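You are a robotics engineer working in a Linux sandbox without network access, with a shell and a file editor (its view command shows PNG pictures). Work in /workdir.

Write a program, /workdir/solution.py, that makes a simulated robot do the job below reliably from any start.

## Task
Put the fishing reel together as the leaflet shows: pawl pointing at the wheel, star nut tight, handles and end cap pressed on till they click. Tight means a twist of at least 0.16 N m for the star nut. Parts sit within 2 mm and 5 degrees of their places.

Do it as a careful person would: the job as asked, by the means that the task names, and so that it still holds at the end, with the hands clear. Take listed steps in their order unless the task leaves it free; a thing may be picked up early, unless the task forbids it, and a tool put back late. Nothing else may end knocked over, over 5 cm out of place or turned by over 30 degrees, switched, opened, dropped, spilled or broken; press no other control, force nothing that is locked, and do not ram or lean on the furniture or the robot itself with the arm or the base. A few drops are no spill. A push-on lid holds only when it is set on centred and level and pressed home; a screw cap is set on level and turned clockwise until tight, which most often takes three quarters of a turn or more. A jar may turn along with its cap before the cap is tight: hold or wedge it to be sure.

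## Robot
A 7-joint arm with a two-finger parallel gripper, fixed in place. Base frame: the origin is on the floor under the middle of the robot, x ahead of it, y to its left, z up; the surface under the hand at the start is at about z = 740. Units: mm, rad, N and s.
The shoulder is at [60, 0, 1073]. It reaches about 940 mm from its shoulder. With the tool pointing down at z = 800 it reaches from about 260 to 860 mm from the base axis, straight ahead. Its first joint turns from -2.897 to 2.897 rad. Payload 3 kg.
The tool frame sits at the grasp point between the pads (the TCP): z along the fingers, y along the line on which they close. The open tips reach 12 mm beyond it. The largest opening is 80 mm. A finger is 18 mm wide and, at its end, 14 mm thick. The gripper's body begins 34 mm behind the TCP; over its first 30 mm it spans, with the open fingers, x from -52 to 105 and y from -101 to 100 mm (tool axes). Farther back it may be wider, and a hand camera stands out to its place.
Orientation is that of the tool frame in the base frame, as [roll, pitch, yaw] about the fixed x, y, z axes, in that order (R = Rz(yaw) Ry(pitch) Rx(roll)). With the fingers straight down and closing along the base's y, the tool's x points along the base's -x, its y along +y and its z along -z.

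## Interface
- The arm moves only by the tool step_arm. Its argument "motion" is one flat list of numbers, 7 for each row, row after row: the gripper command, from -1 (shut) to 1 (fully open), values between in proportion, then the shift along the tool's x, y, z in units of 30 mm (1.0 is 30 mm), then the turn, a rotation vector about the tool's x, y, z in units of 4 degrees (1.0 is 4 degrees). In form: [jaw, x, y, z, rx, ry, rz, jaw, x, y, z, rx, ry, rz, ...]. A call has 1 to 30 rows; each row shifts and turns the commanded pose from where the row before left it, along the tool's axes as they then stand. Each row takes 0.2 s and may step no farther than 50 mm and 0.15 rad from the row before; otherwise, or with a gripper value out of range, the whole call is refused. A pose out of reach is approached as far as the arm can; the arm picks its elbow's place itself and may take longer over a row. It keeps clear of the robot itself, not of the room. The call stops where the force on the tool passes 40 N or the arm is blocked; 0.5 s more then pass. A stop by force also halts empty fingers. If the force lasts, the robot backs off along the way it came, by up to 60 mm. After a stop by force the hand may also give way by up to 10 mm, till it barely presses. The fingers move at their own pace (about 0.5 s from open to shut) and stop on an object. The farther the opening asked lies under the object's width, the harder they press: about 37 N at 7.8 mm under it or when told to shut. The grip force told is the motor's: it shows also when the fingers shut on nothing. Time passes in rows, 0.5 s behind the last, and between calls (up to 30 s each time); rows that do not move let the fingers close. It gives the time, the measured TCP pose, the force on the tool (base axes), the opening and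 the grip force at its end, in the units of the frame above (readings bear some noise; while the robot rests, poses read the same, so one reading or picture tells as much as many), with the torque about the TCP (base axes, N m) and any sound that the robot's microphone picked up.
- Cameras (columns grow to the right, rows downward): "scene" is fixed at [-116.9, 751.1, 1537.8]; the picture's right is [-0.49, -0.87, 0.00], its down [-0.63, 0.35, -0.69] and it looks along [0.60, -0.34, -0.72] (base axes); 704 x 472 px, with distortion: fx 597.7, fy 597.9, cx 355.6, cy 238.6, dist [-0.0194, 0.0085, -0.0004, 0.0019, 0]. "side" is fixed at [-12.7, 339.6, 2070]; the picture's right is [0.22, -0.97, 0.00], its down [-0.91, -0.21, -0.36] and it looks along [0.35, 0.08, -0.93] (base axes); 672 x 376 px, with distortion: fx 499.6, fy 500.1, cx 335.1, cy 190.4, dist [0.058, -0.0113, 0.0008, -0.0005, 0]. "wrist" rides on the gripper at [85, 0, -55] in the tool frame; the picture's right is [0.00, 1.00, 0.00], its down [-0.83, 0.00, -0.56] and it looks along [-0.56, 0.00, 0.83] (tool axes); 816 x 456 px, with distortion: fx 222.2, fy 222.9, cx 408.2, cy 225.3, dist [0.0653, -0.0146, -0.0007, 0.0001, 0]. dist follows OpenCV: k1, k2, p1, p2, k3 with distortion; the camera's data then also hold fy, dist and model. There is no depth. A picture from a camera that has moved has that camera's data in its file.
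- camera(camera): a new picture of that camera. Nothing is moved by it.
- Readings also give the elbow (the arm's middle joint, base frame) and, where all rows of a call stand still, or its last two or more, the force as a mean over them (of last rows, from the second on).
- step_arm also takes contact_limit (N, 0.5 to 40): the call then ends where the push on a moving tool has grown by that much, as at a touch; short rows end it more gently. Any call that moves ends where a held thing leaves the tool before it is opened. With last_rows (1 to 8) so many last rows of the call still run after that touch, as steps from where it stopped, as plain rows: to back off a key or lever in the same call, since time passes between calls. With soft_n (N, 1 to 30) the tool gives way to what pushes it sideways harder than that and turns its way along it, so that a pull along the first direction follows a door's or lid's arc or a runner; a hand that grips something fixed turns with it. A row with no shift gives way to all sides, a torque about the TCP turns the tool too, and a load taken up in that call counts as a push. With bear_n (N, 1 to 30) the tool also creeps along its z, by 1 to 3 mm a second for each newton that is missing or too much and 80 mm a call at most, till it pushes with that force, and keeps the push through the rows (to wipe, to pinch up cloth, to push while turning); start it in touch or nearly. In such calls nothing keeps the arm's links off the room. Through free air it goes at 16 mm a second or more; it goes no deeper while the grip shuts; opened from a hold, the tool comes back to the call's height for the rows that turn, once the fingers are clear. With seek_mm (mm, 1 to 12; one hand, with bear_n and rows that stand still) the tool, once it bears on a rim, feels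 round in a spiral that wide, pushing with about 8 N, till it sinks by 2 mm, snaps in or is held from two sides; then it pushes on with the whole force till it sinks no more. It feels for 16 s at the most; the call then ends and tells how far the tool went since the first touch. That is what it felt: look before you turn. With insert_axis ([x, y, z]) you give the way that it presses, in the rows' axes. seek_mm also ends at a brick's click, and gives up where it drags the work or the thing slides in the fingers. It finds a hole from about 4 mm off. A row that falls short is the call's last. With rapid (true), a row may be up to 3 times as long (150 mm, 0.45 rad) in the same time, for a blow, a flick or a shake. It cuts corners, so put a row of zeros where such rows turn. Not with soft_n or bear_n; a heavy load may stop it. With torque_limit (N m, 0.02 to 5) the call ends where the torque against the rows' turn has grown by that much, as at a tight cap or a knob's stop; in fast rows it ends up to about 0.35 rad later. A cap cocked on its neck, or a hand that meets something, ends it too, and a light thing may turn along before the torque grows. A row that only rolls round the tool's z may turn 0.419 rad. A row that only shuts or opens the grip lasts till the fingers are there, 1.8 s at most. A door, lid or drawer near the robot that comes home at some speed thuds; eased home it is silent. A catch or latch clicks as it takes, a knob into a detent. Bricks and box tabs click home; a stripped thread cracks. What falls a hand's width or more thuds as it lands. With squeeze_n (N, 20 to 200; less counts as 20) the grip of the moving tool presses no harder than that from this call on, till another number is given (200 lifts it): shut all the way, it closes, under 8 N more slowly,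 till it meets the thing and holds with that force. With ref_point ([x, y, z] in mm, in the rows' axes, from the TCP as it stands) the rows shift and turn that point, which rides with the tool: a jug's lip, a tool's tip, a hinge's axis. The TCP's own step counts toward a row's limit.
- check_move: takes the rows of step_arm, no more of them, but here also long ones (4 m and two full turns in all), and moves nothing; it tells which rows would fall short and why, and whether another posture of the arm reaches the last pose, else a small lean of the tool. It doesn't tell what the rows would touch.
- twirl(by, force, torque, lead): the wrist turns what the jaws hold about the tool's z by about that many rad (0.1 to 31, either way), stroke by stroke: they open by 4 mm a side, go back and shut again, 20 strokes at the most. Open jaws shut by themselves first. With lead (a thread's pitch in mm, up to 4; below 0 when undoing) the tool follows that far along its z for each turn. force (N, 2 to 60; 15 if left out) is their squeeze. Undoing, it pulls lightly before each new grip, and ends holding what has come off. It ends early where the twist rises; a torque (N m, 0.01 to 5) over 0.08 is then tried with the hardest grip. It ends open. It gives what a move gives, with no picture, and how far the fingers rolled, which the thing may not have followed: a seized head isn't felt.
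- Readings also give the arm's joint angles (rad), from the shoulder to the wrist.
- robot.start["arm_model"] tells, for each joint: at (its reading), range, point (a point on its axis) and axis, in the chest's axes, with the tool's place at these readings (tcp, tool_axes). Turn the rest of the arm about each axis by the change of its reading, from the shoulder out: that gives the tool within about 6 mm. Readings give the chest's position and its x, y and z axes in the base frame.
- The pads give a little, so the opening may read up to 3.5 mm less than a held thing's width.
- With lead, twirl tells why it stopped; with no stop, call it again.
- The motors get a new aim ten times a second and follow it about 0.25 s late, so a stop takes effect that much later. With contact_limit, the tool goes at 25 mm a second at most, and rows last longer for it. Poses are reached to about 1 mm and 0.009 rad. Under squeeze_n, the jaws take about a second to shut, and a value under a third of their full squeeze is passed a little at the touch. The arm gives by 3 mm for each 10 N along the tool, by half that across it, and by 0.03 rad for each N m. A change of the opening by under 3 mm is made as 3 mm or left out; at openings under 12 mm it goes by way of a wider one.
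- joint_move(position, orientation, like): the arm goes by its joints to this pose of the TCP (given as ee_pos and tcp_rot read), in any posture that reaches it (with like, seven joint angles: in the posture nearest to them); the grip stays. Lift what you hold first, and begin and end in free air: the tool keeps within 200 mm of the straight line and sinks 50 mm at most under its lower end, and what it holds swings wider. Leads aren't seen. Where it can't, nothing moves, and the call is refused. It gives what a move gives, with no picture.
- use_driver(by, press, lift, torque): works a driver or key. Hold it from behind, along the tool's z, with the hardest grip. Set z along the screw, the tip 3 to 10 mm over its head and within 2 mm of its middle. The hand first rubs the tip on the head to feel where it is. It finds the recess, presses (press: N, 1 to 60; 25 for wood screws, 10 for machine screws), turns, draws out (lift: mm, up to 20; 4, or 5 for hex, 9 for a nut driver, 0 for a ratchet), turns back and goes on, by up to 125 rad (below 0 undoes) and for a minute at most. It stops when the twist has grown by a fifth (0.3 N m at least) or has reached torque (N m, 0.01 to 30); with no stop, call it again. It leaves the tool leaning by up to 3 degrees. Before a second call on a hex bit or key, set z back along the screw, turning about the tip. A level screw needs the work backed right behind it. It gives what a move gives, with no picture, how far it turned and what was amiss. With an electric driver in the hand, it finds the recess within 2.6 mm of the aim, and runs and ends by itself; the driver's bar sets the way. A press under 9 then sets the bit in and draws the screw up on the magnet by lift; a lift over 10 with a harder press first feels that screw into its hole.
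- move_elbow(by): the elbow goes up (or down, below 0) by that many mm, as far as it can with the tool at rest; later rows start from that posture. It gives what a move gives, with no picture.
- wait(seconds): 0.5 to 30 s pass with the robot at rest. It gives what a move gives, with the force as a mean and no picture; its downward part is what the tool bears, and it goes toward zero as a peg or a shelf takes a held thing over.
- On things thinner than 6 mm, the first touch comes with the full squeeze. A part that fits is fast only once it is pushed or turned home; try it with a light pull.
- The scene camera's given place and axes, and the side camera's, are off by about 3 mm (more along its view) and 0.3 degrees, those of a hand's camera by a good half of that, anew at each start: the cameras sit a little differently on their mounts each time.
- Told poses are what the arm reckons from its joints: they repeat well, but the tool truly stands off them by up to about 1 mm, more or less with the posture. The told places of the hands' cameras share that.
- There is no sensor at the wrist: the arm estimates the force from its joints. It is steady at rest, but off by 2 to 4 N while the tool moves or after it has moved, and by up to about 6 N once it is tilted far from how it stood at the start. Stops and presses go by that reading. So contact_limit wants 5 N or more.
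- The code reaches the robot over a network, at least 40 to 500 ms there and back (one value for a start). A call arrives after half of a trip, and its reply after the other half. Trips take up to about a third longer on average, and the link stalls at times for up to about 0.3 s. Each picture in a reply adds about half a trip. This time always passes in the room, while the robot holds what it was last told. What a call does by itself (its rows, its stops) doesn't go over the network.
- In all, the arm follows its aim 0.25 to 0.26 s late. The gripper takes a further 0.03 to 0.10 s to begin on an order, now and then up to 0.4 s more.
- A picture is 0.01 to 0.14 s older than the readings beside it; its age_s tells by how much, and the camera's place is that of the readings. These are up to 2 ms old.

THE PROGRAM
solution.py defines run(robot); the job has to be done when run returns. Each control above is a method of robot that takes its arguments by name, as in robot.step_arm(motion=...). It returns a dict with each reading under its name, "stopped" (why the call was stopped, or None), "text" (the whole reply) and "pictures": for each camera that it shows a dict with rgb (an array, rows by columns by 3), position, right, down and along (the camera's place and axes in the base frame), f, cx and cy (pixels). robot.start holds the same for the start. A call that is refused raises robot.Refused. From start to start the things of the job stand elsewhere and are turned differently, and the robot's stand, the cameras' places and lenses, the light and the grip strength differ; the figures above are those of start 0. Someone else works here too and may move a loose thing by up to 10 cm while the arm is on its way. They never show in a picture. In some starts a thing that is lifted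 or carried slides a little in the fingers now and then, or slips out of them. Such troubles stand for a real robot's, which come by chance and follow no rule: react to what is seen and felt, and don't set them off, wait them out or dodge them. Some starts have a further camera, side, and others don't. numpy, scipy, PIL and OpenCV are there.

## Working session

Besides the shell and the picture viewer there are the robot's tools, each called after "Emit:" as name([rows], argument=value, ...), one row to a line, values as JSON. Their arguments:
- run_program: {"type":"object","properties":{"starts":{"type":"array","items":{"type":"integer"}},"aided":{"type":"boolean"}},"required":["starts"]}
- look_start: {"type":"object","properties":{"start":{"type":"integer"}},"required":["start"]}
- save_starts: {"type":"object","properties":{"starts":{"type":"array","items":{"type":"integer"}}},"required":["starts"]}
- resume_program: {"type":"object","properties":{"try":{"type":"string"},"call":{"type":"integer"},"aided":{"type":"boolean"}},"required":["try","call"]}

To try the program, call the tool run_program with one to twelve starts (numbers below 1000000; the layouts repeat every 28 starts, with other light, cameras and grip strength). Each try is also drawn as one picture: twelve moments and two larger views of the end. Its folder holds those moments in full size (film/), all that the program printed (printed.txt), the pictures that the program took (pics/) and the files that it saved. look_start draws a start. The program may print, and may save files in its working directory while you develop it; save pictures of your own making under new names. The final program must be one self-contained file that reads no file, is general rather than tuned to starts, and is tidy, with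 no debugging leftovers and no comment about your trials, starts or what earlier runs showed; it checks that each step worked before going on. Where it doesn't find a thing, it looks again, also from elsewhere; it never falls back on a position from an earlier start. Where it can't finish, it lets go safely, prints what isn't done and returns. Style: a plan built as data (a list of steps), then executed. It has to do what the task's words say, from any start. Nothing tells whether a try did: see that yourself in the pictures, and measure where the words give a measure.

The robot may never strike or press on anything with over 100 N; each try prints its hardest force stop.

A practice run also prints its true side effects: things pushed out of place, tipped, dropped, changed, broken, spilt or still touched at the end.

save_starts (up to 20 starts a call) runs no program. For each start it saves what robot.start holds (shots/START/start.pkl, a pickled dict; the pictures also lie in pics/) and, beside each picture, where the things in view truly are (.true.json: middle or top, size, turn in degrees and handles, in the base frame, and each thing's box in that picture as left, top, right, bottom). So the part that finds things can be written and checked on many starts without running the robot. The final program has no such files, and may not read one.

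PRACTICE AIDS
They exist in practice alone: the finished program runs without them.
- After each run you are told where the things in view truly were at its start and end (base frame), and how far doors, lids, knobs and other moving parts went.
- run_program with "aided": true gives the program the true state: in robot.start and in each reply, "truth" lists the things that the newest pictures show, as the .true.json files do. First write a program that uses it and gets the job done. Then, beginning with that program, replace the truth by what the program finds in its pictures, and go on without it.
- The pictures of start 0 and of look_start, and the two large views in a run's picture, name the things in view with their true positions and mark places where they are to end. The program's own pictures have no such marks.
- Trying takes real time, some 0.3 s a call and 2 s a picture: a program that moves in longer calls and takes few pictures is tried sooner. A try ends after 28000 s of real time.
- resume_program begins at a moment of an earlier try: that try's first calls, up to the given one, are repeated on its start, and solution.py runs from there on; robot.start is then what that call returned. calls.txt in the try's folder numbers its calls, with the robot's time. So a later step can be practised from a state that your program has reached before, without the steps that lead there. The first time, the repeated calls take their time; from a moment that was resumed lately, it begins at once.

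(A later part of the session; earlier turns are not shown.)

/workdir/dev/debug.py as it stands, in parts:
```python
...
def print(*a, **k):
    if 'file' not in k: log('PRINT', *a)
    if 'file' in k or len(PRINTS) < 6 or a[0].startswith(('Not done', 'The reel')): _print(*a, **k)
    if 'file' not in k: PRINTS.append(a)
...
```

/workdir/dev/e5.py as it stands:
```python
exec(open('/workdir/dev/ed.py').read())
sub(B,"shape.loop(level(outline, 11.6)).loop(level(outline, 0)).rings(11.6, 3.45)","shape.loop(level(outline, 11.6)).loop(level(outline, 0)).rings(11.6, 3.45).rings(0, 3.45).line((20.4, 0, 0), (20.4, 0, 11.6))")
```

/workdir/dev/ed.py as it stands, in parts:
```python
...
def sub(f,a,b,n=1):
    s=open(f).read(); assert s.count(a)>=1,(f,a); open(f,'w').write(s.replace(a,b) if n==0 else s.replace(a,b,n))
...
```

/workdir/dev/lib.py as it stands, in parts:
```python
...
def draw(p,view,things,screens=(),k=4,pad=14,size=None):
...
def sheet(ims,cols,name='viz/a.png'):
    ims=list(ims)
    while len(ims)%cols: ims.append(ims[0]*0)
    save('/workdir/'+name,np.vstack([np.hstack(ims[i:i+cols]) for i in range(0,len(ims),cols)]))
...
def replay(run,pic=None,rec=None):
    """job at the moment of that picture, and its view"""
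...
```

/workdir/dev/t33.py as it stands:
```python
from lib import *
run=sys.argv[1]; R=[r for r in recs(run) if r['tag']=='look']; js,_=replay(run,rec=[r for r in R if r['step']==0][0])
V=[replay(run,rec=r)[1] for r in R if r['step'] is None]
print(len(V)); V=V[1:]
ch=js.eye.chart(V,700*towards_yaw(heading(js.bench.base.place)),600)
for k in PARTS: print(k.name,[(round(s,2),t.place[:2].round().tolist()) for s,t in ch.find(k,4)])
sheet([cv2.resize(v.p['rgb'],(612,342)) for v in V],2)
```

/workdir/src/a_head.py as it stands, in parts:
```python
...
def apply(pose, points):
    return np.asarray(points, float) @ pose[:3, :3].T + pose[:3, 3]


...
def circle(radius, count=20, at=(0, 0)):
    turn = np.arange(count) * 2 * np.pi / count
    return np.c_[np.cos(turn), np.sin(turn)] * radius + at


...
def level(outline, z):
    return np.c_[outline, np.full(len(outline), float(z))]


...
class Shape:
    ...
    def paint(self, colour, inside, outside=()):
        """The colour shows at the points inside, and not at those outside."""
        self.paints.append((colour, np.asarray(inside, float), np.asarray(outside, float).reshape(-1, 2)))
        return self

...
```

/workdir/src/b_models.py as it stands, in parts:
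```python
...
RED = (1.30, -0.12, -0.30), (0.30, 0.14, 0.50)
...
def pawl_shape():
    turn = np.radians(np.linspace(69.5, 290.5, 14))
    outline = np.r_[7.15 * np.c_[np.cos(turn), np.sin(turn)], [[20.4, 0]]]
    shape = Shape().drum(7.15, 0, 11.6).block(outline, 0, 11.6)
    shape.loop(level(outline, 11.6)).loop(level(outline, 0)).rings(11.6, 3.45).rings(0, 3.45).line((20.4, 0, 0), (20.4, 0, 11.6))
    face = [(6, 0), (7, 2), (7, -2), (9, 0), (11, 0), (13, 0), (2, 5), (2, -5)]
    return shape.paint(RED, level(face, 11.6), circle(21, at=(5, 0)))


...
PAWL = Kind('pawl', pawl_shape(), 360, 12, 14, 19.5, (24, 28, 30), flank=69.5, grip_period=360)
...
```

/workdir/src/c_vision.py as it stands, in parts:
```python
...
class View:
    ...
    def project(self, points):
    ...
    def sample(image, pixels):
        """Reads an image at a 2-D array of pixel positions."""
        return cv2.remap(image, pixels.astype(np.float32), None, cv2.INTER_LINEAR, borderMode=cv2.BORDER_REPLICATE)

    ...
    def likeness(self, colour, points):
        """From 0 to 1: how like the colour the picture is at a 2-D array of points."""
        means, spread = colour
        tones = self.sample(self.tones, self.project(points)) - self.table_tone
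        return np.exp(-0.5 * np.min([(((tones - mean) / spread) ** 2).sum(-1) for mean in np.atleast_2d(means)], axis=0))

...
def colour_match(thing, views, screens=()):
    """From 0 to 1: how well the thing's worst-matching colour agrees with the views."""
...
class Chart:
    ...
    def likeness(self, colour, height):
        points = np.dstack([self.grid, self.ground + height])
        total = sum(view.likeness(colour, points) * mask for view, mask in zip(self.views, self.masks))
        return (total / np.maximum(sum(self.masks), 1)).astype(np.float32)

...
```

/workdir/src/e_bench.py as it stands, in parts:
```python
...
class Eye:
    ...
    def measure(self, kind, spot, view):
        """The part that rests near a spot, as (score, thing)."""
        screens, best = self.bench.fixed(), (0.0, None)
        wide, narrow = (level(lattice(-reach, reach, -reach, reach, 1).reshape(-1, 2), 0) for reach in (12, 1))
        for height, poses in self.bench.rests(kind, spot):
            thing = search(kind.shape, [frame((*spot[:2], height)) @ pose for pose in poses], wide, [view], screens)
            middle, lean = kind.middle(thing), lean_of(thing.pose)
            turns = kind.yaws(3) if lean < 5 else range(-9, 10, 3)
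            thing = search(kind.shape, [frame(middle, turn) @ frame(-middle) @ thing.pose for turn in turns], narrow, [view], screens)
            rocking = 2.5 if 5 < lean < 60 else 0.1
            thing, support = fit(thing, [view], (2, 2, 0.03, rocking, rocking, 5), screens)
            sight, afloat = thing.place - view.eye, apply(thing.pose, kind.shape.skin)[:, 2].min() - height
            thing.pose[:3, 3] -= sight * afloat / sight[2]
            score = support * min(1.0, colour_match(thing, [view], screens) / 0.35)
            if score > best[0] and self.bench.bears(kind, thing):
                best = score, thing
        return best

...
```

```bash
cd /workdir && cat dev/ed.py dev/lib.py dev/debug.py dev/resume.py dev/lg.sh dev/build.sh; ls dev runs | head -150
```

```text
import re
B,C,D,E,F,G=['/workdir/src/'+x+'.py' for x in 'b_models c_vision d_arm e_bench f_moves g_job'.split()]
A='/workdir/src/a_head.py'
def sub(f,a,b,n=1):
    s=open(f).read(); assert s.count(a)>=1,(f,a); open(f,'w').write(s.replace(a,b) if n==0 else s.replace(a,b,n))
def method(f,name,new):
    """replace a method (4-space indent) by new text"""
    s=open(f).read(); m=re.search(r'^    def '+name+r'\(.*?(?=^    (def|@|# ----) ?|^\S|\Z)',s,re.S|re.M); assert m,name
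    tail=re.search(r'\n*\Z',m.group(0)).group(0)
    open(f,'w').write(s[:m.start()]+(new.strip('\n')+tail if new else '')+s[m.end():])
import sys,glob; sys.path.insert(0,'/workdir/dev')
from util import loadpic,save,start,truth,tri,onplane,ortho
import json,pickle,time
exec(''.join(open(f).read() for f in sorted(glob.glob('/workdir/src/*.py'))))
np.set_printoptions(precision=2,suppress=True,linewidth=160)
def toolof(p):
    """tool frame from a wrist picture's told camera"""
    A=np.array([p['right'],p['down'],p['along']]); 
    C=np.array([[0,1,0],[-np.cos(CA),0,-np.sin(CA)],[-np.sin(CA),0,np.cos(CA)]])
    T=np.eye(4); T[:3,:3]=A.T@C; T[:3,3]=np.array(p['position'])-T[:3,:3]@[85,0,-55]; return T
CA=np.arctan2(.5619,.8272)
def draw(p,view,things,screens=(),k=4,pad=14,size=None):
    px=[view.trace(t,screens)[1] for t in things]; allp=np.concatenate(px)
    if not len(allp): allp=view.project(things[0].place[None])
    c=(allp.min(0)+allp.max(0))/2; h=(allp.max(0)-allp.min(0)).max()/2+pad
    size=size or int(2*h*k); k=size/(2*h)
    M=np.array([[-k,0,size/2+k*c[0]],[0,-k,size/2+k*c[1]]])
    im=cv2.warpAffine(p['rgb'],M,(size,size),flags=cv2.INTER_CUBIC)
    for q in allp@M[:,:2].T+M[:,2]: cv2.circle(im,(int(q[0]*16),int(q[1]*16)),18,(255,0,255),-1,cv2.LINE_AA,4)
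    return im
def sheet(ims,cols,name='viz/a.png'):
    ims=list(ims)
    while len(ims)%cols: ims.append(ims[0]*0)
    save('/workdir/'+name,np.vstack([np.hstack(ims[i:i+cols]) for i in range(0,len(ims),cols)]))
_cal={}
def calib(s):
    if s not in _cal:
        st=start(s); p=st['pictures']['wrist']; T=np.eye(4); T[:3,:3]=Rotation.from_euler('xyz',st['tcp_rot']).as_matrix(); T[:3,3]=st['ee_pos']
        v=View(p); G=np.stack(np.meshgrid(*[np.arange(-5.6,5.7,.7)]*3),-1).reshape(-1,3)
        t,q=fit(search(pad_shape(80),[T],G,[v]),[v],(5,5,5,.01,.01,.01)); _cal[s]=v.axes@(T[:3,3]-t.place)
    return _cal[s]
def getview(run,n,opening=80):
    d=glob.glob(f'/workdir/runs/{run}' if '_' in run else f'/workdir/runs/{run}_*')[0]; s=int(d.split('start')[-1])
    p=loadpic(f'{d}/pics/{n:03d}_wrist.png'); v=View(p,[Thing(hand_shape(opening),toolof(p))],calib(s)); v.p=p; return v
def dataset(run,tags=None):
    """yields (start, meta entry, view, base pose)"""
    for d in sorted(glob.glob(f'/workdir/runs/{run}_*')):
        s=int(d.split('start')[-1]); meta=pickle.load(open(d+'/meta.pkl','rb')); S=[m for m in meta if m['tag']=='S'][0]
        c,sn=np.cos(np.radians(S['yaw'])),np.sin(np.radians(S['yaw'])); R=np.array([[c,-sn],[sn,c]]); pos=R@((R.T@S['S']/10).round()*10)
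        files=sorted(glob.glob(d+'/pics/*_wrist.png'))[1:]
        for f,m in zip(files,[m for m in meta if m['tag']!='S']):
            if tags and m['tag'] not in tags: continue
            p=loadpic(f); T=np.eye(4); T[:3,:3]=Rotation.from_euler('xyz',m['rot']).as_matrix(); T[:3,3]=m['ee']; m['T']=T
            v=View(p,[Thing(hand_shape(80),T)],calib(s)); v.p=p
            v.table_tone=tone(s)
            yield s,m,v,frame((*pos,740),S['yaw'])
def tune(build,x0,items,name='',sig=.7,rot=.01):
    x=np.array(x0,float); k=len(x); D=[np.zeros(4) for _ in items]
    for reach in (3,2.5,2,1.5,1.25,1.25):
        sh=build(x); shs=[build(x+1e-5*e) for e in np.eye(k)]
        H=np.eye(k)*.02; b=(x0-x)*.02; keep=[]; R=[]
        for (pose0,v,scr),d in zip(items,D):
            pose=frame(d[:3])@pose0@frame(yaw=d[3]); X,Tn=sh.edges(pose,v.eye); seen=v.sees(X,[Thing(sh,pose),*scr])
            if seen.sum()<5: keep.append(None); continue
            X,Tn=X[seen],Tn[seen]; px=v.project(X); al=unit(v.project(X+.1*Tn)-px); n=np.c_[-al[:,1],al[:,0]]
            off,cl=nearest_edges(v,px,n,reach); w=cl**2/(1+(off/(.3*reach))**2)
            J=np.zeros((len(X),k))
            for i,s2 in enumerate(shs):
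                Y=s2.edges(pose,v.eye)[0]
                if len(Y)==len(seen): J[:,i]=((v.project(Y[seen])-px)*n).sum(1)/1e-5
            K=np.array([((v.project(X+.01*e)-px)*n).sum(1)/.01 for e in np.eye(3)]+[((v.project(X+1e-4*np.cross(pose[:3,2],X-pose[:3,3]))-px)*n).sum(1)/1e-4*np.pi/180]).T
            P=np.diag(1/np.array([sig,sig,sig*.7,rot])**2); A=K.T@(K*w[:,None])+P; Bm=K.T@(J*w[:,None]); g=K.T@(w*off)-P@d
            H+=J.T@(J*w[:,None])-Bm.T@np.linalg.solve(A,Bm); b+=J.T@(w*off)-Bm.T@np.linalg.solve(A,g); keep.append((A,Bm,g)); R.append(off[cl>.35])
        dx=np.linalg.solve(H,b); x=x+dx
        for d,kk in zip(D,keep):
            if kk: d+=np.linalg.solve(kk[0],kk[2]-kk[1]@dx)
    print(name,x,'res',round(np.median(np.abs(np.concatenate(R))),2),'pose sd',np.std(D,0),np.mean(D,0)); return x
HEIGHT=dict(wheel=10,bearing=8,washer=4,collar=9,pawl=12,nut=13,cap=18,spool=47,handle=31)
def truepose(t):
    k=t['name'].split()[-1]; c=np.array(t['centre'],float)
    if k=='handle': return frame((*c[:2],751.3),t['yaw'],88.5)@frame((0,0,-15.5))
    z=755 if k in('bearing','washer') else 740
    if k=='pawl': return frame((*c[:2],z),t['yaw']-180)@frame((-6.5,0,0))
    return frame((*c[:2],z),t['yaw'])
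def nearest_truth(m):
    c=[t for t in m['truth'] if m['tag'] in t['name']]
    return min(c,key=lambda t:np.hypot(*(np.array(t['centre'][:2])-m['ee'][:2]))) if c else None
def tone(s): return View(start(s)['pictures']['wrist']).find_table_tone()

KN={k.name:k for k in PARTS}
class FakeArm(Arm):
    def __init__(s,r):
        s.reading=r['reading']; s.opening=r['opening']; s.shoulder=np.array([60,0,1073.]); s.snapped=False
        s.load=r['load'] and Thing(KN[r['load'][0]].shape,r['load'][1])
    def can_follow(s,poses): return True
    def picture(s): return s.pic
def replay(run,pic=None,rec=None):
    """job at the moment of that picture, and its view"""
    d=glob.glob(f'/workdir/runs/{run}')[0]
    r=rec or [r for r in pickle.load(open(d+'/rec.pkl','rb')) if r['tag']=='look' and r['pic']==pic][0]
    j=Job.__new__(Job); j.arm=FakeArm(r); b=j.bench=Bench(); j.eye=Eye(j.arm,b); j.planner=Planner(j.arm,b); j.r=r
    if r['base'] is not None:
        b.base,b.rack,b.leaflet=(Thing(k.shape,r[n]) for k,n in ((BASE,'base'),(RACK,'rack'),(LEAFLET,'leaflet')))
    b.table_outline=r['outline']; b.loose={KN[n]:[Thing(KN[n].shape,p) for p in v] for n,v in r['loose'].items()}; b.mounted={PLAN[i]:p for i,p in r['mounted'].items()}
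    j.eye.shift,j.eye.table_tone=r['shift'],r['tone']; b.home=[PLAN[i] for i in r.get('home',range(r['step'] or 0))]; b.fallen={KN[n] for n in r.get('fallen',[])}; j.eye.base_fits=r.get('fits',3)
    f=sorted(glob.glob(d+'/pics/*_wrist.png'))[r['pic']]
    j.arm.pic=loadpic(f); v=j.eye.look(); v.p=j.arm.pic; j.step=PLAN[r['step']] if r['step'] is not None else None
    return j,v
def recs(run): return pickle.load(open(glob.glob(f'/workdir/runs/{run}')[0]+'/rec.pkl','rb'))


# ======== development wrapper
import pickle, time, traceback
np.set_printoptions(precision=1, suppress=True, linewidth=200)
_run = run
REC = []
class Spy:
    def __init__(s, r): s.seen = []; s.r, s.start, s.Refused, s.truth, s.n, s.pics, s.clock = r, r.start, r.Refused, [], 0, 0, 0
    def __getattr__(s, name):
        def call(**kw):
            out = getattr(s.r, name)(**kw); s.n += 1
            if name == 'camera':
                s.pics += 1; s.truth = out.get('truth') or []; s.seen += [t for t in s.truth if not any(t['centre'] == u['centre'] for u in s.seen)]
            if 'clock' in out: s.clock = out['clock']
            if name == 'check_move':
                if 'every row is in reach' not in out['text']: log('  check:', out['text'][:160].replace('\n', ' '))
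            elif name != 'camera':
                heard = [l for l in out['text'].split('\n') if l.startswith('heard') or 'out of reach' in l]
                if out['stopped'] or heard or name == 'twirl' or np.linalg.norm(out['contact_force']) > 9:
                    log('  ', name[:5], np.array(out['ee_pos']), 'F', np.array(out['contact_force']), 'w', out['gripper_width'], (out['stopped'] or '').replace("the force on the tool changed by as much as was asked; the commanded pose now lies on the row's line, as far along as the tool got", 'TOUCH').split(';')[0][:110], heard or '', out.get('fingers rolled', ''))
            return out
        return call
def log(*a):
    with open('log.txt', 'a') as f: print(f'{SPY.n:3d} p{SPY.pics} {SPY.clock:.0f}s', *a, file=f)
def versus(kind, thing):
    if thing is None: return 'None'
    key = kind.name.split()[-1]
    c = apply(thing.pose, [6.5 if kind is PAWL else 0, 0, {SPOOL: 47}.get(kind, kind.height) / 2])
    T = [t for t in SPY.truth if t['name'].endswith(key)]
    out = f'{c} lean {lean_of(thing.pose):.0f}'
    if T:
        t = min(T, key=lambda t: np.linalg.norm(t['centre'] - c))
        out += f" ERR {c - t['centre']} tilt {t['tilt']}"
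        if lean_of(thing.pose) > 60: out += f" dyaw {wrap(heading(thing.pose[:3, 2]) - t['yaw'] - 180):.0f}"
        elif kind.period: out += f" dyaw {wrap(thing.yaw - t['yaw'] - 180, kind.period):.1f} yaw {wrap(t['yaw'] + 180 - JOB.bench.base.yaw, kind.period):.0f}"
    return out
def kind_of(thing): return next(k for k in PARTS if k.shape is thing.shape)
def state():
    b, a = JOB.bench, JOB.arm
    P = lambda t: None if t is None else t.pose.copy()
    return dict(pic=SPY.pics, call=SPY.n, base=P(b.base), rack=P(b.rack), leaflet=P(b.leaflet), outline=b.table_outline, loose={k.name: [P(t) for t in v] for k, v in b.loose.items()},
                mounted={PLAN.index(k): v for k, v in b.mounted.items()}, load=a.load and (kind_of(a.load).name, P(a.load)), reading={k: v for k, v in a.reading.items() if k != 'pictures'},
                opening=a.opening, shift=JOB.eye.shift, tone=JOB.eye.table_tone, truth=SPY.truth, step=STEP[0], home=[PLAN.index(k) for k in b.home], fallen=[k.name for k in b.fallen], fits=JOB.eye.base_fits)
STEP = [None]
def hook(cls, name, after=None, before=None):
    old = getattr(cls, name)
    def new(self, *a, **k):
        if before: before(self, *a)
        out = old(self, *a, **k)
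        if after: after(self, out, *a)
        return out
    setattr(cls, name, new)
def rec(tag, **k):
    REC.append(dict(tag=tag, **state(), **k)); pickle.dump(REC, open('rec.pkl', 'wb'))
FITS = []
_fit = fit
def fit(*a, **k):
    out = _fit(*a, **k); FITS.append(out[1]); return out
def _step(s, step): STEP[0] = PLAN.index(step); log('STEP', STEP[0], step); rec('step')
hook(Job, 'perform', before=_step)
hook(Eye, 'look', lambda s, out: rec('look'))
hook(Job, 'survey', lambda s, out: log('survey base', s.bench.base.place, round(s.bench.base.yaw, 1), 'leaflet', apply(np.linalg.inv(s.bench.base.pose), s.bench.leaflet.place), {k.name[-6:]: len(v) for k, v in s.bench.loose.items()}, 'cam', s.eye.shift))
hook(Eye, 'measure', lambda s, out, kind, *a: log('  measure', kind.name, round(out[0], 2), versus(kind, out[1])))
hook(Eye, 'measure_load', lambda s, out, v: log('  load', np.round(FITS[-2:], 2).tolist(), s.arm.load.place, versus(kind_of(s.arm.load), s.arm.held)), lambda s, v: log('  load prior', s.arm.load.place))
hook(Eye, 'refit_reel', lambda s, out, *a: log('  base', s.bench.base.place, round(s.bench.base.yaw, 1), [float(round(heading(p[:, 0]), 1)) for k, p in s.bench.mounted.items() if k.part is SPOOL], [round(wrap(t['yaw'] - s.bench.base.yaw - 90, 180) + 90) for t in SPY.truth if t['name'].endswith('spool') and s.bench.spool_step]))
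hook(Eye, 'inspect', lambda s, out, step, v: log('  inspect', round(FITS[-1], 2), out and round(out.place[2] - 740 - step.seat, 1), versus(step.part, out)))
for _n in ('grasp', 'mounting', 'pressing', 'parking', 'dragging', 'tipping', 'viewing'):
    hook(Planner, _n, lambda s, out, *a, _n=_n: log('  plan', _n, out, a[2:] if _n == 'grasp' else ''))
hook(Job, 'press', lambda s, out, *a: log('  pressed', round(out, 1)))
hook(Arm, 'seek', None, lambda s: log('  seek from', s.held.place - JOB.bench.post(PLAN[STEP[0]])))
hook(Arm, 'grip', None, lambda s, w: s.load and log('  release', s.held.place - JOB.bench.post(PLAN[STEP[0]])))
hook(Job, 'take', lambda s, out, *a: log('  took w', s.arm.width))
hook(Job, 'sight', lambda s, out, kinds, *a: log('  sight', {k.name: [t.place.round().tolist() for t in s.bench.loose[k]] for k in kinds} if len(kinds) == 1 else {k.name[-6:]: [int(min([np.hypot(*(k.middle(t) - u['centre'])[:2]) for u in SPY.seen if u['name'].endswith(k.name[-3:])], default=-1)) for t in s.bench.loose[k]] for k in kinds}))
def _init(s, out, r):
    global JOB
    JOB = s
hook(Job, '__init__', _init)
_print = print
def print(*a, **k):
    if 'file' not in k: log('PRINT', *a)
    if 'file' in k or len(PRINTS) < 6 or a[0].startswith(('Not done', 'The reel')): _print(*a, **k)
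    if 'file' not in k: PRINTS.append(a)
PRINTS = []
def run(robot):
    global SPY
    SPY = Spy(robot); t = time.time()
    try: _run(SPY)
    except Exception: _print(traceback.format_exc()[-900:])
    _print('clock', SPY.clock, 'real', round(time.time() - t), 'cpu', round(time.process_time()))
# usage: resume.py RUN PIC|sN experiment.py  -> writes solution.py with the job's state embedded; prints the call to resume at
import sys,glob,pickle,base64,subprocess,zlib
run,at,exp=sys.argv[1:4]
R=pickle.load(open(glob.glob(f'/workdir/runs/{run}')[0]+'/rec.pkl','rb'))
r=[r for r in R if (r['tag']=='step' and r['step']==int(at[1:]) if at[0]=='s' else r['tag']=='look' and r['pic']==int(at))][0]
r=dict(r); r.pop('truth')
src=''.join(open(f).read() for f in sorted(glob.glob('/workdir/src/*.py')))+open('/workdir/dev/debug.py').read()
src+=f'''
import base64,zlib
STATE=pickle.loads(zlib.decompress(base64.b64decode({base64.b64encode(zlib.compress(pickle.dumps(r)))!r})))
def restore(robot):
    r=STATE; KN={{k.name:k for k in PARTS}}; st=dict(r['reading']); st.update(robot.start); st.setdefault('arm_model',dict(point=[[60,0,0]])); st.setdefault('chest position',[0,0,1073]); robot.start=st
    j=Job(robot); b=j.bench; j.arm.opening=r['opening']; j.arm.load=r['load'] and Thing(KN[r['load'][0]].shape,r['load'][1])
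    b.base,b.rack,b.leaflet=(Thing(k.shape,r[n]) for k,n in ((BASE,'base'),(RACK,'rack'),(LEAFLET,'leaflet')))
    b.table_outline=r['outline']; b.loose={{KN[n]:[Thing(KN[n].shape,p) for p in v] for n,v in r['loose'].items()}}; b.mounted={{PLAN[i]:p for i,p in r['mounted'].items()}}
    j.eye.shift,j.eye.table_tone=r['shift'],r['tone']; STEP[0]=r['step']; b.home=[PLAN[i] for i in r.get('home',range(r['step'] or 0))]; b.fallen={{KN[n] for n in r.get('fallen',[])}}; j.eye.base_fits=r.get('fits',3)
    for k,v in r.get('extra',{{}}).items(): setattr(*(lambda o,a:(getattr(j,o),a))(*k.split('.')),v)
    return j
def _run(robot): experiment(restore(robot))
def tr(name):
    SPY.camera(camera='wrist'); return [(t['centre'],t['yaw'],t['tilt']) for t in SPY.truth if t['name'].endswith(name)]
'''+open(exp).read()
open('/workdir/solution.py','w').write(src); print('call',r['call'])
#!/bin/bash
# lg.sh RUN FROMSTEP TOSTEP
awk -v a="$2" -v b="$3" '/ STEP /{s=$5} (s>=a && s<=b) || (a<0 && s==""){print}' /workdir/runs/$1/log.txt | grep -v "${4:-load prior\|took}" | sed 's/stopped in row//; s/step_ //; s/np.float64//; s/  */ /g; s/it sank and bears again, or is held from two sides/SANK/' | cut -c1-${W:-140}
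#!/bin/bash
cd /workdir; cat src/*.py "$@" > solution.py; python3 -m py_compile solution.py && wc -l solution.py
dev:
build.sh
debug.py
e1.py
e10.py
e11.py
e12.py
e2.py
e3.py
e4.py
e5.py
e6.py
e7.py
e8.py
e9.py
ed.py
fix.pkl
layouts.pkl
lg.sh
lib.py
mini.py
pr.sh
resume.py
sheet.py
survey.py
t1.py
t10.py
t11.py
t12.py
t13.py
t14.py
t15.py
t16.py
t17.py
t18.py
t19.py
t2.py
t20.py
t21.py
t22.py
t23.py
t24.py
t25.py
t26.py
t27.py
t28.py
t29.py
t3.py
t30.py
t31.py
t32.py
t33.py
t34.py
t4.py
t5.py
t6.py
t7.py
t8.py
t9.py
util.py
x1.py
x2.py
x3.py
x4.py

runs:
002_start1
004_start27
005_start27
006_start27
007_start27
008_start27
009_start27
010_start27
011_start27
012_start27
013_start27
014_start27
015_start27
016_start27
017_start0
017_start1
017_start10
017_start11
017_start2
017_start3
017_start4
017_start5
017_start6
017_start7
017_start8
017_start9
018_start12
018_start16
018_start2
018_start22
018_start24
018_start3
018_start5
018_start9
019_start0
019_start16
019_start27
019_start5
020_start27
021_start27
022_start27
023_start27
024_start16
024_start23
024_start27
024_start5
025_start33
025_start36
025_start40
025_start44
025_start45
025_start54
026_start44
027_start44
028_start44
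029_start57
029_start58
029_start59
029_start62
029_start63
029_start65
029_start66
029_start69
029_start70
029_start71
029_start74
029_start75
030_start58
031_start44
032_start44
033_start44
034_start56
034_start58
034_start60
034_start61
034_start64
034_start67
034_start68
034_start69
034_start71
034_start72
034_start73
034_start76
```

```bash
cd /workdir && cat dev/t32.py dev/t16.py dev/t11.py
```

```text
# batch check of measure_load / inspect against truth:  t32.py load|inspect RUNGLOB [kindfilter]
from lib import *
import re
from multiprocessing import Pool
mode=sys.argv[1]; flt=sys.argv[3] if len(sys.argv)>3 else ''
def err(kind,thing,T):
    c=apply(thing.pose,[6.5 if kind is PAWL else 0,0,{SPOOL:47}.get(kind,kind.height)/2]); T=[t for t in T if t['name'].endswith(kind.name.split()[-1])]
    if not T: return None,None
    t=min(T,key=lambda t:np.linalg.norm(t['centre']-c)); return c-t['centre'],t['tilt']
def job(d):
    out=[]; name=d.split('/')[-1]; R={r['pic']:r for r in recs(name) if r['tag']=='look'}
    pics=[int(m[1]) for l in open(d+'/log.txt') for m in [re.search(r' p(\d+) \S+ +'+('load prior' if mode=='load' else 'inspect'),l)] if m]
    for p in pics:
        j,v=replay(name,rec=R[p]); kind=j.arm.kind if mode=='load' else j.step.part
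        if flt not in kind.name: continue
        if mode=='load': ok=j.eye.measure_load(v); th=j.arm.held
        else: th=j.eye.inspect(j.step,v); ok=th is not None
        if mode=='inspect':
            T=[t for t in R[p]['truth'] if t['name'].endswith(kind.name.split()[-1]) and np.hypot(*(t['centre']-j.bench.post(j.step))[:2])<(9 if kind is PAWL else 4) and t['centre'][2]>740+j.step.seat]
            if not ok:
                out.append((name,p,kind.name,'MISSED' if T else 'rightly none',99 if T else 0,round(j.arm.pose[4]))); continue
            if not T: out.append((name,p,kind.name,'FALSE',99,round(j.arm.pose[4]))); continue
        e,tilt=err(kind,th,R[p]['truth'])
        if e is None: continue
        out.append((name,p,kind.name,f'{ok} {e.round(1)} lean {lean_of(th.pose):.0f}/{tilt}',np.linalg.norm(e) if ok else 99,round(j.arm.pose[4])))
    return out
with Pool(2) as P: A=sum(P.map(job,[d for g in sys.argv[2].split(',') for d in sorted(glob.glob('/workdir/runs/'+g))]),[])
for k in sorted({a[2] for a in A}): e=np.array([a[4] for a in A if a[2]==k]); print(k,len(e),'median',np.median(e).round(1),'>3:',(e>3).sum())
for a in A:
    if a[4]>3: print(a[0][-11:],a[1],a[2],a[3],'tilt',a[5])
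# offline: does a grasp, a mounting and a pressing pose exist for every part in every layout?
exec(open('/workdir/dev/lib.py').read())
L=pickle.load(open('dev/layouts.pkl','rb')); K={k.name.split()[-1]:k for k in PARTS}
def put(j,pose):
    T=tool_frame(pose); j.arm.reading=dict(ee_pos=pose[:3],tcp_rot=Rotation.from_matrix(T[:3,:3]).as_euler('xyz'),gripper_width=30); j.arm.reading['joint angles']=[0]*6+[np.radians(heading(pose)-pose[3])]
def world(s):
    B,Lf=L[s]; T=truth(s); sy=heading(B[:,0]); R=frame(yaw=sy)
    loc=np.array([apply(np.linalg.inv(R),t['centre']) for t in T if t['name'].split()[-1] in('bearing','washer')])
    pos=(np.r_[np.median(loc[:,0]),loc[:,1].mean(),0]-[40,220,0])/10; B=frame(apply(R,pos.round()*10)+740*UP,sy)
    j=Job.__new__(Job); j.arm=FakeArm(dict(reading={},opening=80,load=None)); b=j.bench=Bench(); j.planner=Planner(j.arm,b)
    b.base=Thing(BASE.shape,B); b.rack=Thing(RACK.shape,B@frame((40,220,0))); b.leaflet=Thing(LEAFLET.shape,Lf)
    b.table_outline=apply(B,level(rectangle(-330,300,-400,400),0))[:,:2].astype(np.float32)
    for t in T:
        k=K[t['name'].split()[-1]]; P=truepose(t)
        if k in (BEARING,WASHER) and t['tilt']>5:
            l=apply(np.linalg.inv(b.rack.pose),t['centre']); r=50*round(l[1]/50); side=np.sign(l[1]-r)
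            pl=b.rack.pose@frame((l[0],r+3.5*side,15),90*side,t['tilt']); c=apply(np.linalg.inv(pl),t['centre']); P=pl@frame((c[0],c[1],0))
        b.loose[k].append(Thing(k.shape,P))
    put(j,np.r_[470*towards_yaw(heading(B[:,3]))+1030*UP,heading(B[:,3]),0]); return j
def hold(j,k,th,g):
    put(j,g); j.arm.load=Thing(k.shape,np.linalg.inv(j.arm.tool)@th.pose); j.bench.loose[k].remove(th); put(j,lifted(g,20))
for s in eval(sys.argv[1]):
    t0=time.time(); j=world(s); b=j.bench; out=[]
    for step in PLAN:
        k=step.part; th=b.loose[k][0]; j.arm.opening=k.width+PLAY; o=k.name.split()[-1][:3]
        g=j.planner.grasp(k,th,True)
        for _ in range(3):
            if g is None and j.planner.grasp(k,th,False) is None:
                vw=j.planner.viewing(k.middle(th)); j.arm.opening=0; d=j.planner.dragging(k,th); o+=f' DRAG {apply(np.linalg.inv(b.base.pose),th.place)[:2].round()} view {vw is not None and not b.hides(vw,k.middle(th))} {d and (d[0][3:].round(),(d[1]@b.base.pose[:3,:3]).round())}'; j.arm.opening=k.width+PLAY
                if d is None: break
                th=b.loose[k][0]=Thing(k.shape,frame(d[1])@th.pose); g=j.planner.grasp(k,th,True)
        if g is None:
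            g=j.planner.grasp(k,th,False); o+=' RESTAGE'
            if g is not None:
                hold(j,k,th,g); p=j.planner.parking(); put(j,p); th=j.arm.held; b.note(k,th); j.arm.load=None; put(j,lifted(p,30)); g=j.planner.grasp(k,th,True)
        if g is None:
            out.append(o+f' FAIL {apply(np.linalg.inv(b.base.pose),th.place)[:2].round()}'); b.loose[k].remove(th)
        else:
            gap=b.clearance(g,k.width+PLAY,b.cloud(th),floor=k.middle(th)[2]+2)
            hold(j,k,th,g); m=j.planner.mounting(step)
            if m is None: o+=' NOMOUNT'
            else: put(j,lifted(m,40))
            if 'R' in o or 'NO' in o or gap<6 or j.arm.stretch(g)>680: out.append(o+f' t{g[4]:.0f} g{gap:.0f} s{j.arm.stretch(g):.0f}')
            if s==27: print(step,g,m)
        j.arm.load=None; b.mounted[step]=np.eye(4); post=b.post(step) if step.post!='x' else 0
        b.mount(step,Thing(k.shape,frame((*post[:2],740+step.seat),b.base.yaw+(step.facing or 0))))
        if s in (27,5,10,24) or k is BEARING:
            j.arm.opening=15 if step.post=='spindle' and k is not CAP else 0
            p=j.planner.pressing(step,740+step.seat+k.height)
            if p is None: out.append('NOPRESS '+o)
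            if s==27: print('    press',p)
    print(s,'|'.join(out),f'({time.time()-t0:.0f}s)',flush=True)
exec(open('/workdir/dev/lib.py').read())
K={k.name.split()[-1]:k for k in PARTS}
res={k:[] for k in K}; false={k:[] for k in K}; t0=time.time(); n=0
rng=np.random.default_rng(0)
for s,m,v,B in dataset('018',list(K)):
    b=Bench(); b.base=Thing(BASE.shape,B); b.rack=Thing(RACK.shape,B@frame((40,220,0))); b.leaflet=Thing(LEAFLET.shape,B@frame((170,0,0)))
    e=Eye(None,b); t=nearest_truth(m)
    if t is None: continue
    k=K[m['tag']]; c=np.array(t['centre'],float); spot=c+rng.uniform(-5,5,3)*[1,1,0]
    if k is PAWL: spot=spot-6.5*towards_yaw(t['yaw']-180)
    q,th=e.measure(k,spot,v); n+=1
    if th is None: res[m['tag']].append('None'); continue
    cc=apply(th.pose,[6.5 if k is PAWL else 0,0,{SPOOL:47}.get(k,k.height)/2]); d=cc-c
    dy=wrap(heading(th.pose[:3,2])-t['yaw']-180) if k is HANDLE else wrap(th.yaw-t['yaw']-180,k.period) if k.period else 0
    res[m['tag']].append(f"{q*100:.0f}/{np.linalg.norm(d):.1f}"+(f"/y{dy:.0f}" if abs(dy)>2 else '')+(f"/L{lean_of(th.pose):.0f}v{t['tilt']}" if k is not HANDLE and (t['tilt']>2 or lean_of(th.pose)>2) else ''))
    if n%3==0:
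        for k2 in K:
            if k2!=m['tag'] and k2!='spool':
                q2,_=e.measure(K[k2],c,v)
                if q2>.2: false[k2].append(f"{m['tag']}{q2*100:.0f}")
for k in K: print(k,' '.join(res[k]),'\n    FALSE',false[k])
print(n,time.time()-t0)
```

```bash
cd /workdir && export OMP_NUM_THREADS=1; W=130 dev/lg.sh 034_start56 1 1 | head -40; echo ....; W=150 dev/lg.sh 034_start71 5 5 | head -30
```

```text
 40 p11 65s STEP 1 pawl on the pawl pin
 41 p11 65s plan grasp [307.9 629.3 759.6 52.1 28. ] (True,)
 43 p12 68s measure pawl 0.19 [312.2 633.2 746. ] lean 0 ERR [0.2 0.2 0. ] tilt 0 dyaw 0.2 yaw 5
 43 p12 68s measure pawl 0.19 [312.2 633.2 746. ] lean 0 ERR [0.2 0.2 0. ] tilt 0 dyaw 0.2 yaw 5
 43 p12 68s measure pawl 0.0 None
 52 p15 80s sight {'pawl': [[308.0, 629.0, 740.0], [672.0, 449.0, 740.0]]}
 53 p15 80s plan grasp [308.1 628.7 759.6 53.7 28. ] (True,)
 55 p16 86s measure pawl 0.11 [311.9 633.3 746. ] lean 0 ERR [-0.1 0.3 0. ] tilt 0 dyaw 0.5 yaw 5
 55 p16 86s measure pawl 0.11 [311.9 633.3 746. ] lean 0 ERR [-0.1 0.3 0. ] tilt 0 dyaw 0.4 yaw 5
 55 p16 86s measure pawl 0.0 None
 55 p16 86s plan grasp None (True,)
 55 p16 86s plan grasp None (False,)
 56 p16 86s plan viewing [672.3 448.8 821. 60. 25. ] 
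 58 p17 92s measure pawl 0.02 [659.8 467.2 746. ] lean 0 ERR [ 347.8 -165.8 0. ] tilt 0 dyaw 44.3 yaw 5
 67 p20 104s sight {'pawl': [[306.0, 631.0, 741.0], [411.0, 680.0, 748.0]]}
 68 p20 104s plan grasp [306.1 630.5 760.2 49.4 28. ] (True,)
 70 p21 110s measure pawl 0.39 [313.6 636.1 746. ] lean 0 ERR [1.6 3.1 0. ] tilt 0 dyaw 0.3 yaw 5
 70 p21 110s measure pawl 0.39 [313.6 636.1 746. ] lean 0 ERR [1.6 3.1 0. ] tilt 0 dyaw 0.3 yaw 5
 71 p21 110s plan grasp [309.4 631. 759.5 50.3 28. ] (True,)
 76 p21 117s PRINT pawl on the pawl pin: the fingers did not close on the pawl
 77 p21 117s plan grasp [309.4 631. 759.5 50.3 28. ] (True,)
 79 p22 119s measure pawl 0.0 [326.1 648.6 746. ] lean 0 ERR [ 97.1 -21.4 0. ] tilt 0 dyaw -0.2 yaw 15
 79 p22 119s measure pawl 0.74 [229. 673.2 746. ] lean 0 ERR [-0. 3.2 0. ] tilt 0 dyaw -0.1 yaw 15
 80 p22 119s plan grasp [225.7 667.6 759.5 59.9 28. ] (True,)
 82 p23 122s measure pawl 0.02 [230.3 673.7 746. ] lean 0 ERR [1.3 3.7 0. ] tilt 0 dyaw -0.4 yaw 15
 82 p23 122s measure pawl 0.02 [230.3 673.7 746. ] lean 0 ERR [1.3 3.7 0. ] tilt 0 dyaw -0.4 yaw 15
 83 p23 122s plan grasp [410.5 680.3 769.6 12.8 30. ] (True,)
 85 p24 126s measure pawl 0.01 [416. 690.1 753.5] lean 0 ERR [187. 20.1 7.5] tilt 0 dyaw 16.5 yaw 15
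 85 p24 126s measure pawl 0.0 None
 91 p26 137s sight {'pawl': [[227.0, 665.0, 742.0], [426.0, 690.0, 755.0]]}
 92 p26 137s plan grasp [226.5 665.4 761.8 60. 28. ] (True,)
 94 p27 143s measure pawl 0.02 [230.2 673. 746. ] lean 0 ERR [1.2 3. 0. ] tilt 0 dyaw -0.2 yaw 15
 94 p27 143s measure pawl 0.02 [230.2 673. 746. ] lean 0 ERR [1.2 3. 0. ] tilt 0 dyaw -0.2 yaw 15
 95 p27 143s plan grasp [425.9 689.6 774.7 120.3 26. ] (True,)
 97 p28 147s measure pawl 0.26 [430.2 701.6 753.5] lean 0 ERR [201.2 31.6 7.5] tilt 0 dyaw -53.6 yaw 15
 97 p28 147s measure pawl 0.16 [426.1 688. 761. ] lean 0 ERR [197.1 18. 15. ] tilt 0 dyaw -178.9 yaw 15
 97 p28 147s measure pawl 0.0 [406.6 677.5 753.5] lean 0 ERR [177.6 7.5 7.5] tilt 0 dyaw -125.7 yaw 15
106 p31 161s sight {'pawl': [[225.0, 667.0, 741.0]]}
107 p31 161s plan grasp [224.9 666.5 760. 60.5 28. ] (True,)
109 p32 166s measure pawl 0.01 [230.4 673.2 746. ] lean 0 ERR [1.4 3.2 0. ] tilt 0 dyaw -0.4 yaw 15
....
210 p35 360s STEP 5 washer on the spindle
210 p35 360s plan grasp None (True,)
210 p35 360s plan grasp None (False,)
211 p35 360s plan viewing [740.7 139.3 832.5 0. 0. ] 
213 p36 365s measure washer 0.79 [740.7 140.2 757. ] lean 0 ERR [0.7 0.2 0. ] tilt 0
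213 p36 365s plan grasp None (True,)
213 p36 365s plan grasp None (False,)
213 p36 365s plan dragging None 
213 p36 365s PRINT washer on the spindle: no pose for freeing the washer is in reach
222 p39 386s sight {'washer': [[741.0, 139.0, 755.0], [627.0, -153.0, 767.0]]}
222 p39 386s plan grasp None (True,)
222 p39 386s plan grasp None (False,)
223 p39 386s plan viewing [741.1 138.7 832. 30. 0. ] 
225 p40 394s measure washer 0.81 [741. 140.4 757. ] lean 0 ERR [1. 0.4 0. ] tilt 0
225 p40 394s plan grasp None (True,)
225 p40 394s plan grasp None (False,)
225 p40 394s plan dragging None 
225 p40 394s PRINT washer on the spindle: no pose for freeing the washer is in reach
225 p40 394s plan grasp None (True,)
225 p40 394s plan grasp None (False,)
226 p40 394s plan viewing [ 626.7 -152.5 843.6 30. 0. ] 
228 p41 410s measure washer 0.17 [ 618.5 -159.8 770. ] lean 0 ERR [-121.5 -299.8 13. ] tilt 0
228 p41 410s measure washer 0.18 [ 618.5 -159.8 770. ] lean 0 ERR [-121.5 -299.8 13. ] tilt 0
228 p41 410s measure washer 0.1 [ 661.5 -156.4 770. ] lean 0 ERR [ -78.5 -296.4 13. ] tilt 0
237 p44 427s sight {'washer': [[743.0, 135.0, 755.0], [754.0, 122.0, 747.0]]}
237 p44 427s plan grasp None (True,)
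237 p44 427s plan grasp None (False,)
238 p44 427s plan viewing [743.4 135.2 832.3 30. 0. ] 
240 p45 435s measure washer 0.89 [738.3 137.8 757. ] lean 0 ERR [-1.7 -2.2 0. ] tilt 0
240 p45 435s plan grasp None (True,)
```

```bash
cd /workdir/dev && export OMP_NUM_THREADS=1; cat > t35.py <<'E'
from lib import *
ims=[]
for p in (12,16,21,22,23,27):
    j,v=replay('034_start56',p); T=[t for t in j.r['truth'] if 'pawl' in t['name']][0]
    s,th=j.eye.measure(PAWL,np.array(T['centre'])+[2,-2,0],v)
    c=apply(th.pose,[6.5,0,6]); print(p,round(s,2),c-T['centre'],T['centre'],j.arm.pose)
    for name,pts in (('face',level([(6, 0), (7, 2), (7, -2), (9, 0), (11, 0), (13, 0), (2, 5), (2, -5)],11.6)),('wall',np.array([(x,y,z) for x,y in((-7,0),(-5,5),(-5,-5),(6,5),(6,-5),(12,3),(12,-3)) for z in (5,)],float))):
        t=v.sample(v.tones,v.project(apply(th.pose,pts))[None])[0]-v.table_tone; print('  ',name,np.median(t,0),v.likeness(RED,apply(th.pose,pts)[None]))
    ims.append(draw(v.p,v,[th],size=300))
sheet(ims,3)
E
python3 t35.py
```

```text
12 0.19 [0.16 0.2  0.  ] [312.0, 633.0, 746.0] [307.4  628.9  815.5   52.32  28.19]
   face [ 0.76 -0.06  0.42] [[0.08 0.06 0.1  0.06 0.05 0.04 0.06 0.2 ]]
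   wall [ 1.13 -0.13 -0.66] [[0.03 0.16 0.04 0.12 0.26 0.66 0.81]]
16 0.11 [-0.09  0.3   0.  ] [312.0, 633.0, 746.0] [308.3  628.4  813.4   53.63  28.02]
   face [ 0.7  -0.05  0.49] [[0.05 0.03 0.04 0.03 0.03 0.02 0.04 0.11]]
   wall [ 1.29 -0.11 -0.58] [[0.02 0.17 0.05 0.09 0.17 0.85 0.64]]
21 0.39 [1.57 3.05 0.  ] [312.0, 633.0, 746.0] [307.6  630.3  815.7   49.35  28.3 ]
   face [ 0.8  -0.06  0.31] [[0.15 0.09 0.17 0.11 0.11 0.09 0.11 0.45]]
   wall [ 1.37 -0.14 -0.81] [[0.02 0.08 0.04 0.16 0.37 0.59 0.58]]
22 0.74 [-0.04  3.22  0.  ] [229.0, 670.0, 746.0] [309.7  631.2  814.2   50.04  28.13]
   face [ 1.22 -0.05 -0.07] [[0.78 0.77 0.78 0.77 0.74 0.7  0.81 0.81]]
   wall [ 1.35 -0.07 -0.59] [[0.06 0.16 0.11 0.   0.88 0.82 0.89]]
23 0.02 [1.28 3.65 0.  ] [229.0, 670.0, 746.0] [225.4  666.3  814.3   59.98  28.08]
   face [ 0.55 -0.04  0.7 ] [[0.01 0.   0.01 0.   0.   0.   0.01 0.01]]
   wall [ 1.36 -0.12 -0.65] [[0.05 0.24 0.15 0.02 0.02 0.78 0.73]]
27 0.02 [1.2  3.03 0.  ] [229.0, 670.0, 746.0] [226.2  667.1  818.1   60.06  28.08]
   face [ 0.55 -0.04  0.74] [[0.01 0.   0.   0.   0.   0.   0.02 0.01]]
   wall [ 1.09 -0.11 -0.47] [[0.08 0.31 0.24 0.02 0.02 0.72 0.67]]
```

View /workdir/viz/a.png

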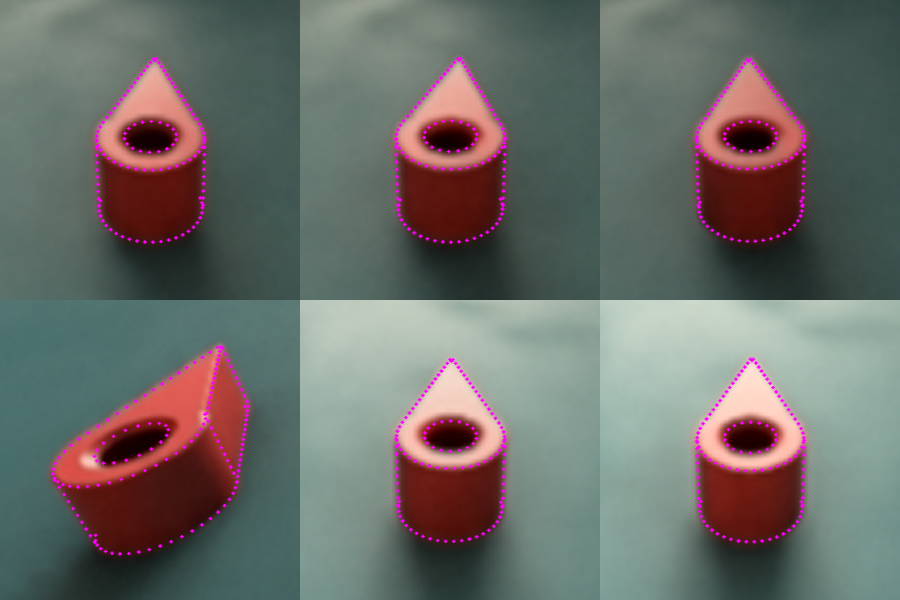

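```bash
cd /workdir && export OMP_NUM_THREADS=1; cat > /tmp/e.py <<'E'
exec(open('/workdir/dev/ed.py').read())
sub(B,"""    face = [(6, 0), (7, 2), (7, -2), (9, 0), (11, 0), (13, 0), (2, 5), (2, -5)]
    return shape.paint(RED, level(face, 11.6), circle(21, at=(5, 0)))""","""    face = [(6, 0), (7, 2), (7, -2), (9, 0), (11, 0), (13, 0), (2, 5), (2, -5)]
    core = [(0, 3), (0, -3), (2, 0), (4, 3), (4, -3), (6, 0)]
    return shape.paint(RED, np.r_[level(face, 11.6), level(core, 2)], circle(21, at=(5, 0)))""")
sub(E,"score = support * min(1.0, colour_match(thing, [view], screens) / 0.35)\n            if score","score = support * np.clip(colour_match(thing, [view], screens) / 0.35, 0.5, 1.0)\n            if score")
E
python3 /tmp/e.py; (cd dev; python3 t35.py | grep -v "^   "); (python3 dev/t11.py | cut -c1-400) & (cd dev; python3 t33.py '034_*' 2>&1 | tail -15); wait
```

```text
12 0.41 [0.16 0.2  0.  ] [312.0, 633.0, 746.0] [307.4  628.9  815.5   52.32  28.19]
16 0.43 [-0.09  0.3   0.  ] [312.0, 633.0, 746.0] [308.3  628.4  813.4   53.63  28.02]
21 0.43 [1.57 3.05 0.  ] [312.0, 633.0, 746.0] [307.6  630.3  815.7   49.35  28.3 ]
22 0.74 [-0.04  3.22  0.  ] [229.0, 670.0, 746.0] [309.7  631.2  814.2   50.04  28.13]
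23 0.41 [1.28 3.65 0.  ] [229.0, 670.0, 746.0] [225.4  666.3  814.3   59.98  28.08]
27 0.41 [1.2  3.03 0.  ] [229.0, 670.0, 746.0] [226.2  667.1  818.1   60.06  28.08]
6
spool [(np.float64(0.62), [782.0, -122.0]), (np.float64(0.1), [736.0, -180.0]), (np.float64(0.1), [734.0, -153.0]), (np.float64(0.08), [806.0, -195.0])]
click wheel [(np.float64(0.71), [710.0, 250.0]), (np.float64(0.19), [586.0, -3.0]), (np.float64(0.17), [822.0, -119.0]), (np.float64(0.16), [784.0, 337.0])]
pawl [(np.float64(0.72), [569.0, 256.0]), (np.float64(0.18), [788.0, 289.0]), (np.float64(0.16), [784.0, 389.0])]
bearing [(np.float64(0.41), [787.0, 291.0]), (np.float64(0.39), [787.0, 391.0]), (np.float64(0.33), [573.0, 258.0])]
washer [(np.float64(0.52), [788.0, 341.0]), (np.float64(0.27), [800.0, 349.0]), (np.float64(0.25), [771.0, 401.0]), (np.float64(0.24), [770.0, 320.0])]
collar [(np.float64(0.8), [608.0, 176.0]), (np.float64(0.2), [605.0, 314.0]), (np.float64(0.17), [577.0, 253.0]), (np.float64(0.16), [640.0, 165.0])]
star nut [(np.float64(0.85), [615.0, 316.0]), (np.float64(0.28), [626.0, -15.0]), (np.float64(0.25), [1121.0, 681.0]), (np.float64(0.24), [479.0, -49.0])]
handle [(np.float64(0.77), [467.0, -62.0]), (np.float64(0.69), [622.0, -33.0]), (np.float64(0.53), [903.0, 236.0]), (np.float64(0.35), [612.0, 323.0])]
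end cap [(np.float64(0.69), [582.0, -4.0]), (np.float64(0.44), [708.0, 245.0]), (np.float64(0.34), [702.0, 253.0]), (np.float64(0.27), [793.0, -134.0])]
spool 81/1.3 88/0.9 64/1.7 66/1.0 78/0.7 93/0.8 61/2.3 79/1.8 68/0.9 84/1.5 74/0.8 86/1.0 
    FALSE []
wheel 56/0.4 56/1.0 64/1.6 75/0.9 62/0.2 63/1.2 49/1.7 50/2.6 41/1.3 54/0.9 60/0.7 56/0.8 63/1.4 
    FALSE ['spool23', 'washer24', 'spool25', 'bearing20', 'washer30', 'washer28', 'spool26']
pawl 83/0.8 85/1.7 85/0.8 86/1.2 85/2.2 82/1.0 87/1.2 87/1.1 70/1.4 82/0.4 84/1.5 81/0.6 70/0.6 
    FALSE ['spool20', 'bearing21', 'handle22', 'cap22']
bearing 93/0.9 90/1.1 92/1.2 94/1.1 50/2.4/L31v30 93/1.7/L28v30 85/1.7 93/1.1 86/0.7 75/1.6 86/0.4 77/0.8 89/2.5 94/2.7 94/3.3/L29v28 79/3.1/L26v28 96/1.7 90/1.4 94/0.9 93/1.0 91/1.4 91/1.6 93/1.6 93/1.7 81/0.1 73/1.3 84/0.6 75/1.2 90/0.5 81/1.1 
    FALSE ['washer20']
washer 91/1.3/L28v27 87/1.2/L27v27 80/1.6 80/0.9 83/0.6/L28v26 74/0.7/L26v26 92/2.9/L29v27 90/3.2/L26v27 91/1.4 91/1.2 90/2.0/L27v27 80/2.0/L27v27 87/0.5 83/1.3 
    FALSE ['bearing24', 'nut22']
collar 75/1.5 82/1.5 83/0.6 79/1.0 73/2.3 84/2.4 74/0.9 82/0.8 73/1.4 81/1.5 78/0.7 85/1.8 85/2.0 
    FALSE ['nut23', 'washer21']
nut 50/1.9 61/1.3 87/1.0 92/1.5 93/0.8 95/1.1 94/1.4 92/2.1 94/0.8 94/0.5 91/1.3 95/1.4 92/0.7 96/1.5 92/0.9 91/1.7 
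    FALSE ['collar22']
handle 68/1.6 67/0.8 75/1.0 71/1.3 61/1.5 69/1.2 59/1.8 76/1.6 66/1.1 79/1.2 67/0.6 82/0.9 81/1.6 80/1.2 79/1.3 71/1.3 72/1.4 73/1.3 80/0.8 73/1.0/y2 82/1.6 76/1.1 71/1.4 60/0.4 73/0.9 72/1.1 79/0.6 77/1.1 70/1.4 67/0.8 68/1.3 
    FALSE ['nut28', 'nut23', 'nut26', 'bearing20', 'bearing24', 'nut20', 'nut22']
cap 81/1.6 82/0.6 75/1.4 78/1.4 80/0.7 84/1.4 75/1.6 80/1.0 71/2.1 75/2.1 80/1.1 84/1.5 76/0.8 84/0.7 73/1.7 
    FALSE ['bearing20', 'washer30', 'handle22', 'wheel31', 'spool33', 'bearing26', 'handle30', 'wheel26', 'spool34', 'bearing21', 'handle22', 'wheel33', 'bearing28', 'washer32', 'handle32', 'spool40', 'bearing24', 'handle27', 'wheel30', 'bearing29', 'washer34', 'handle42', 'handle26', 'spool21', 'handle20', 'wheel25', 'spool31', 'bearing22']
157 206.45930790901184
```

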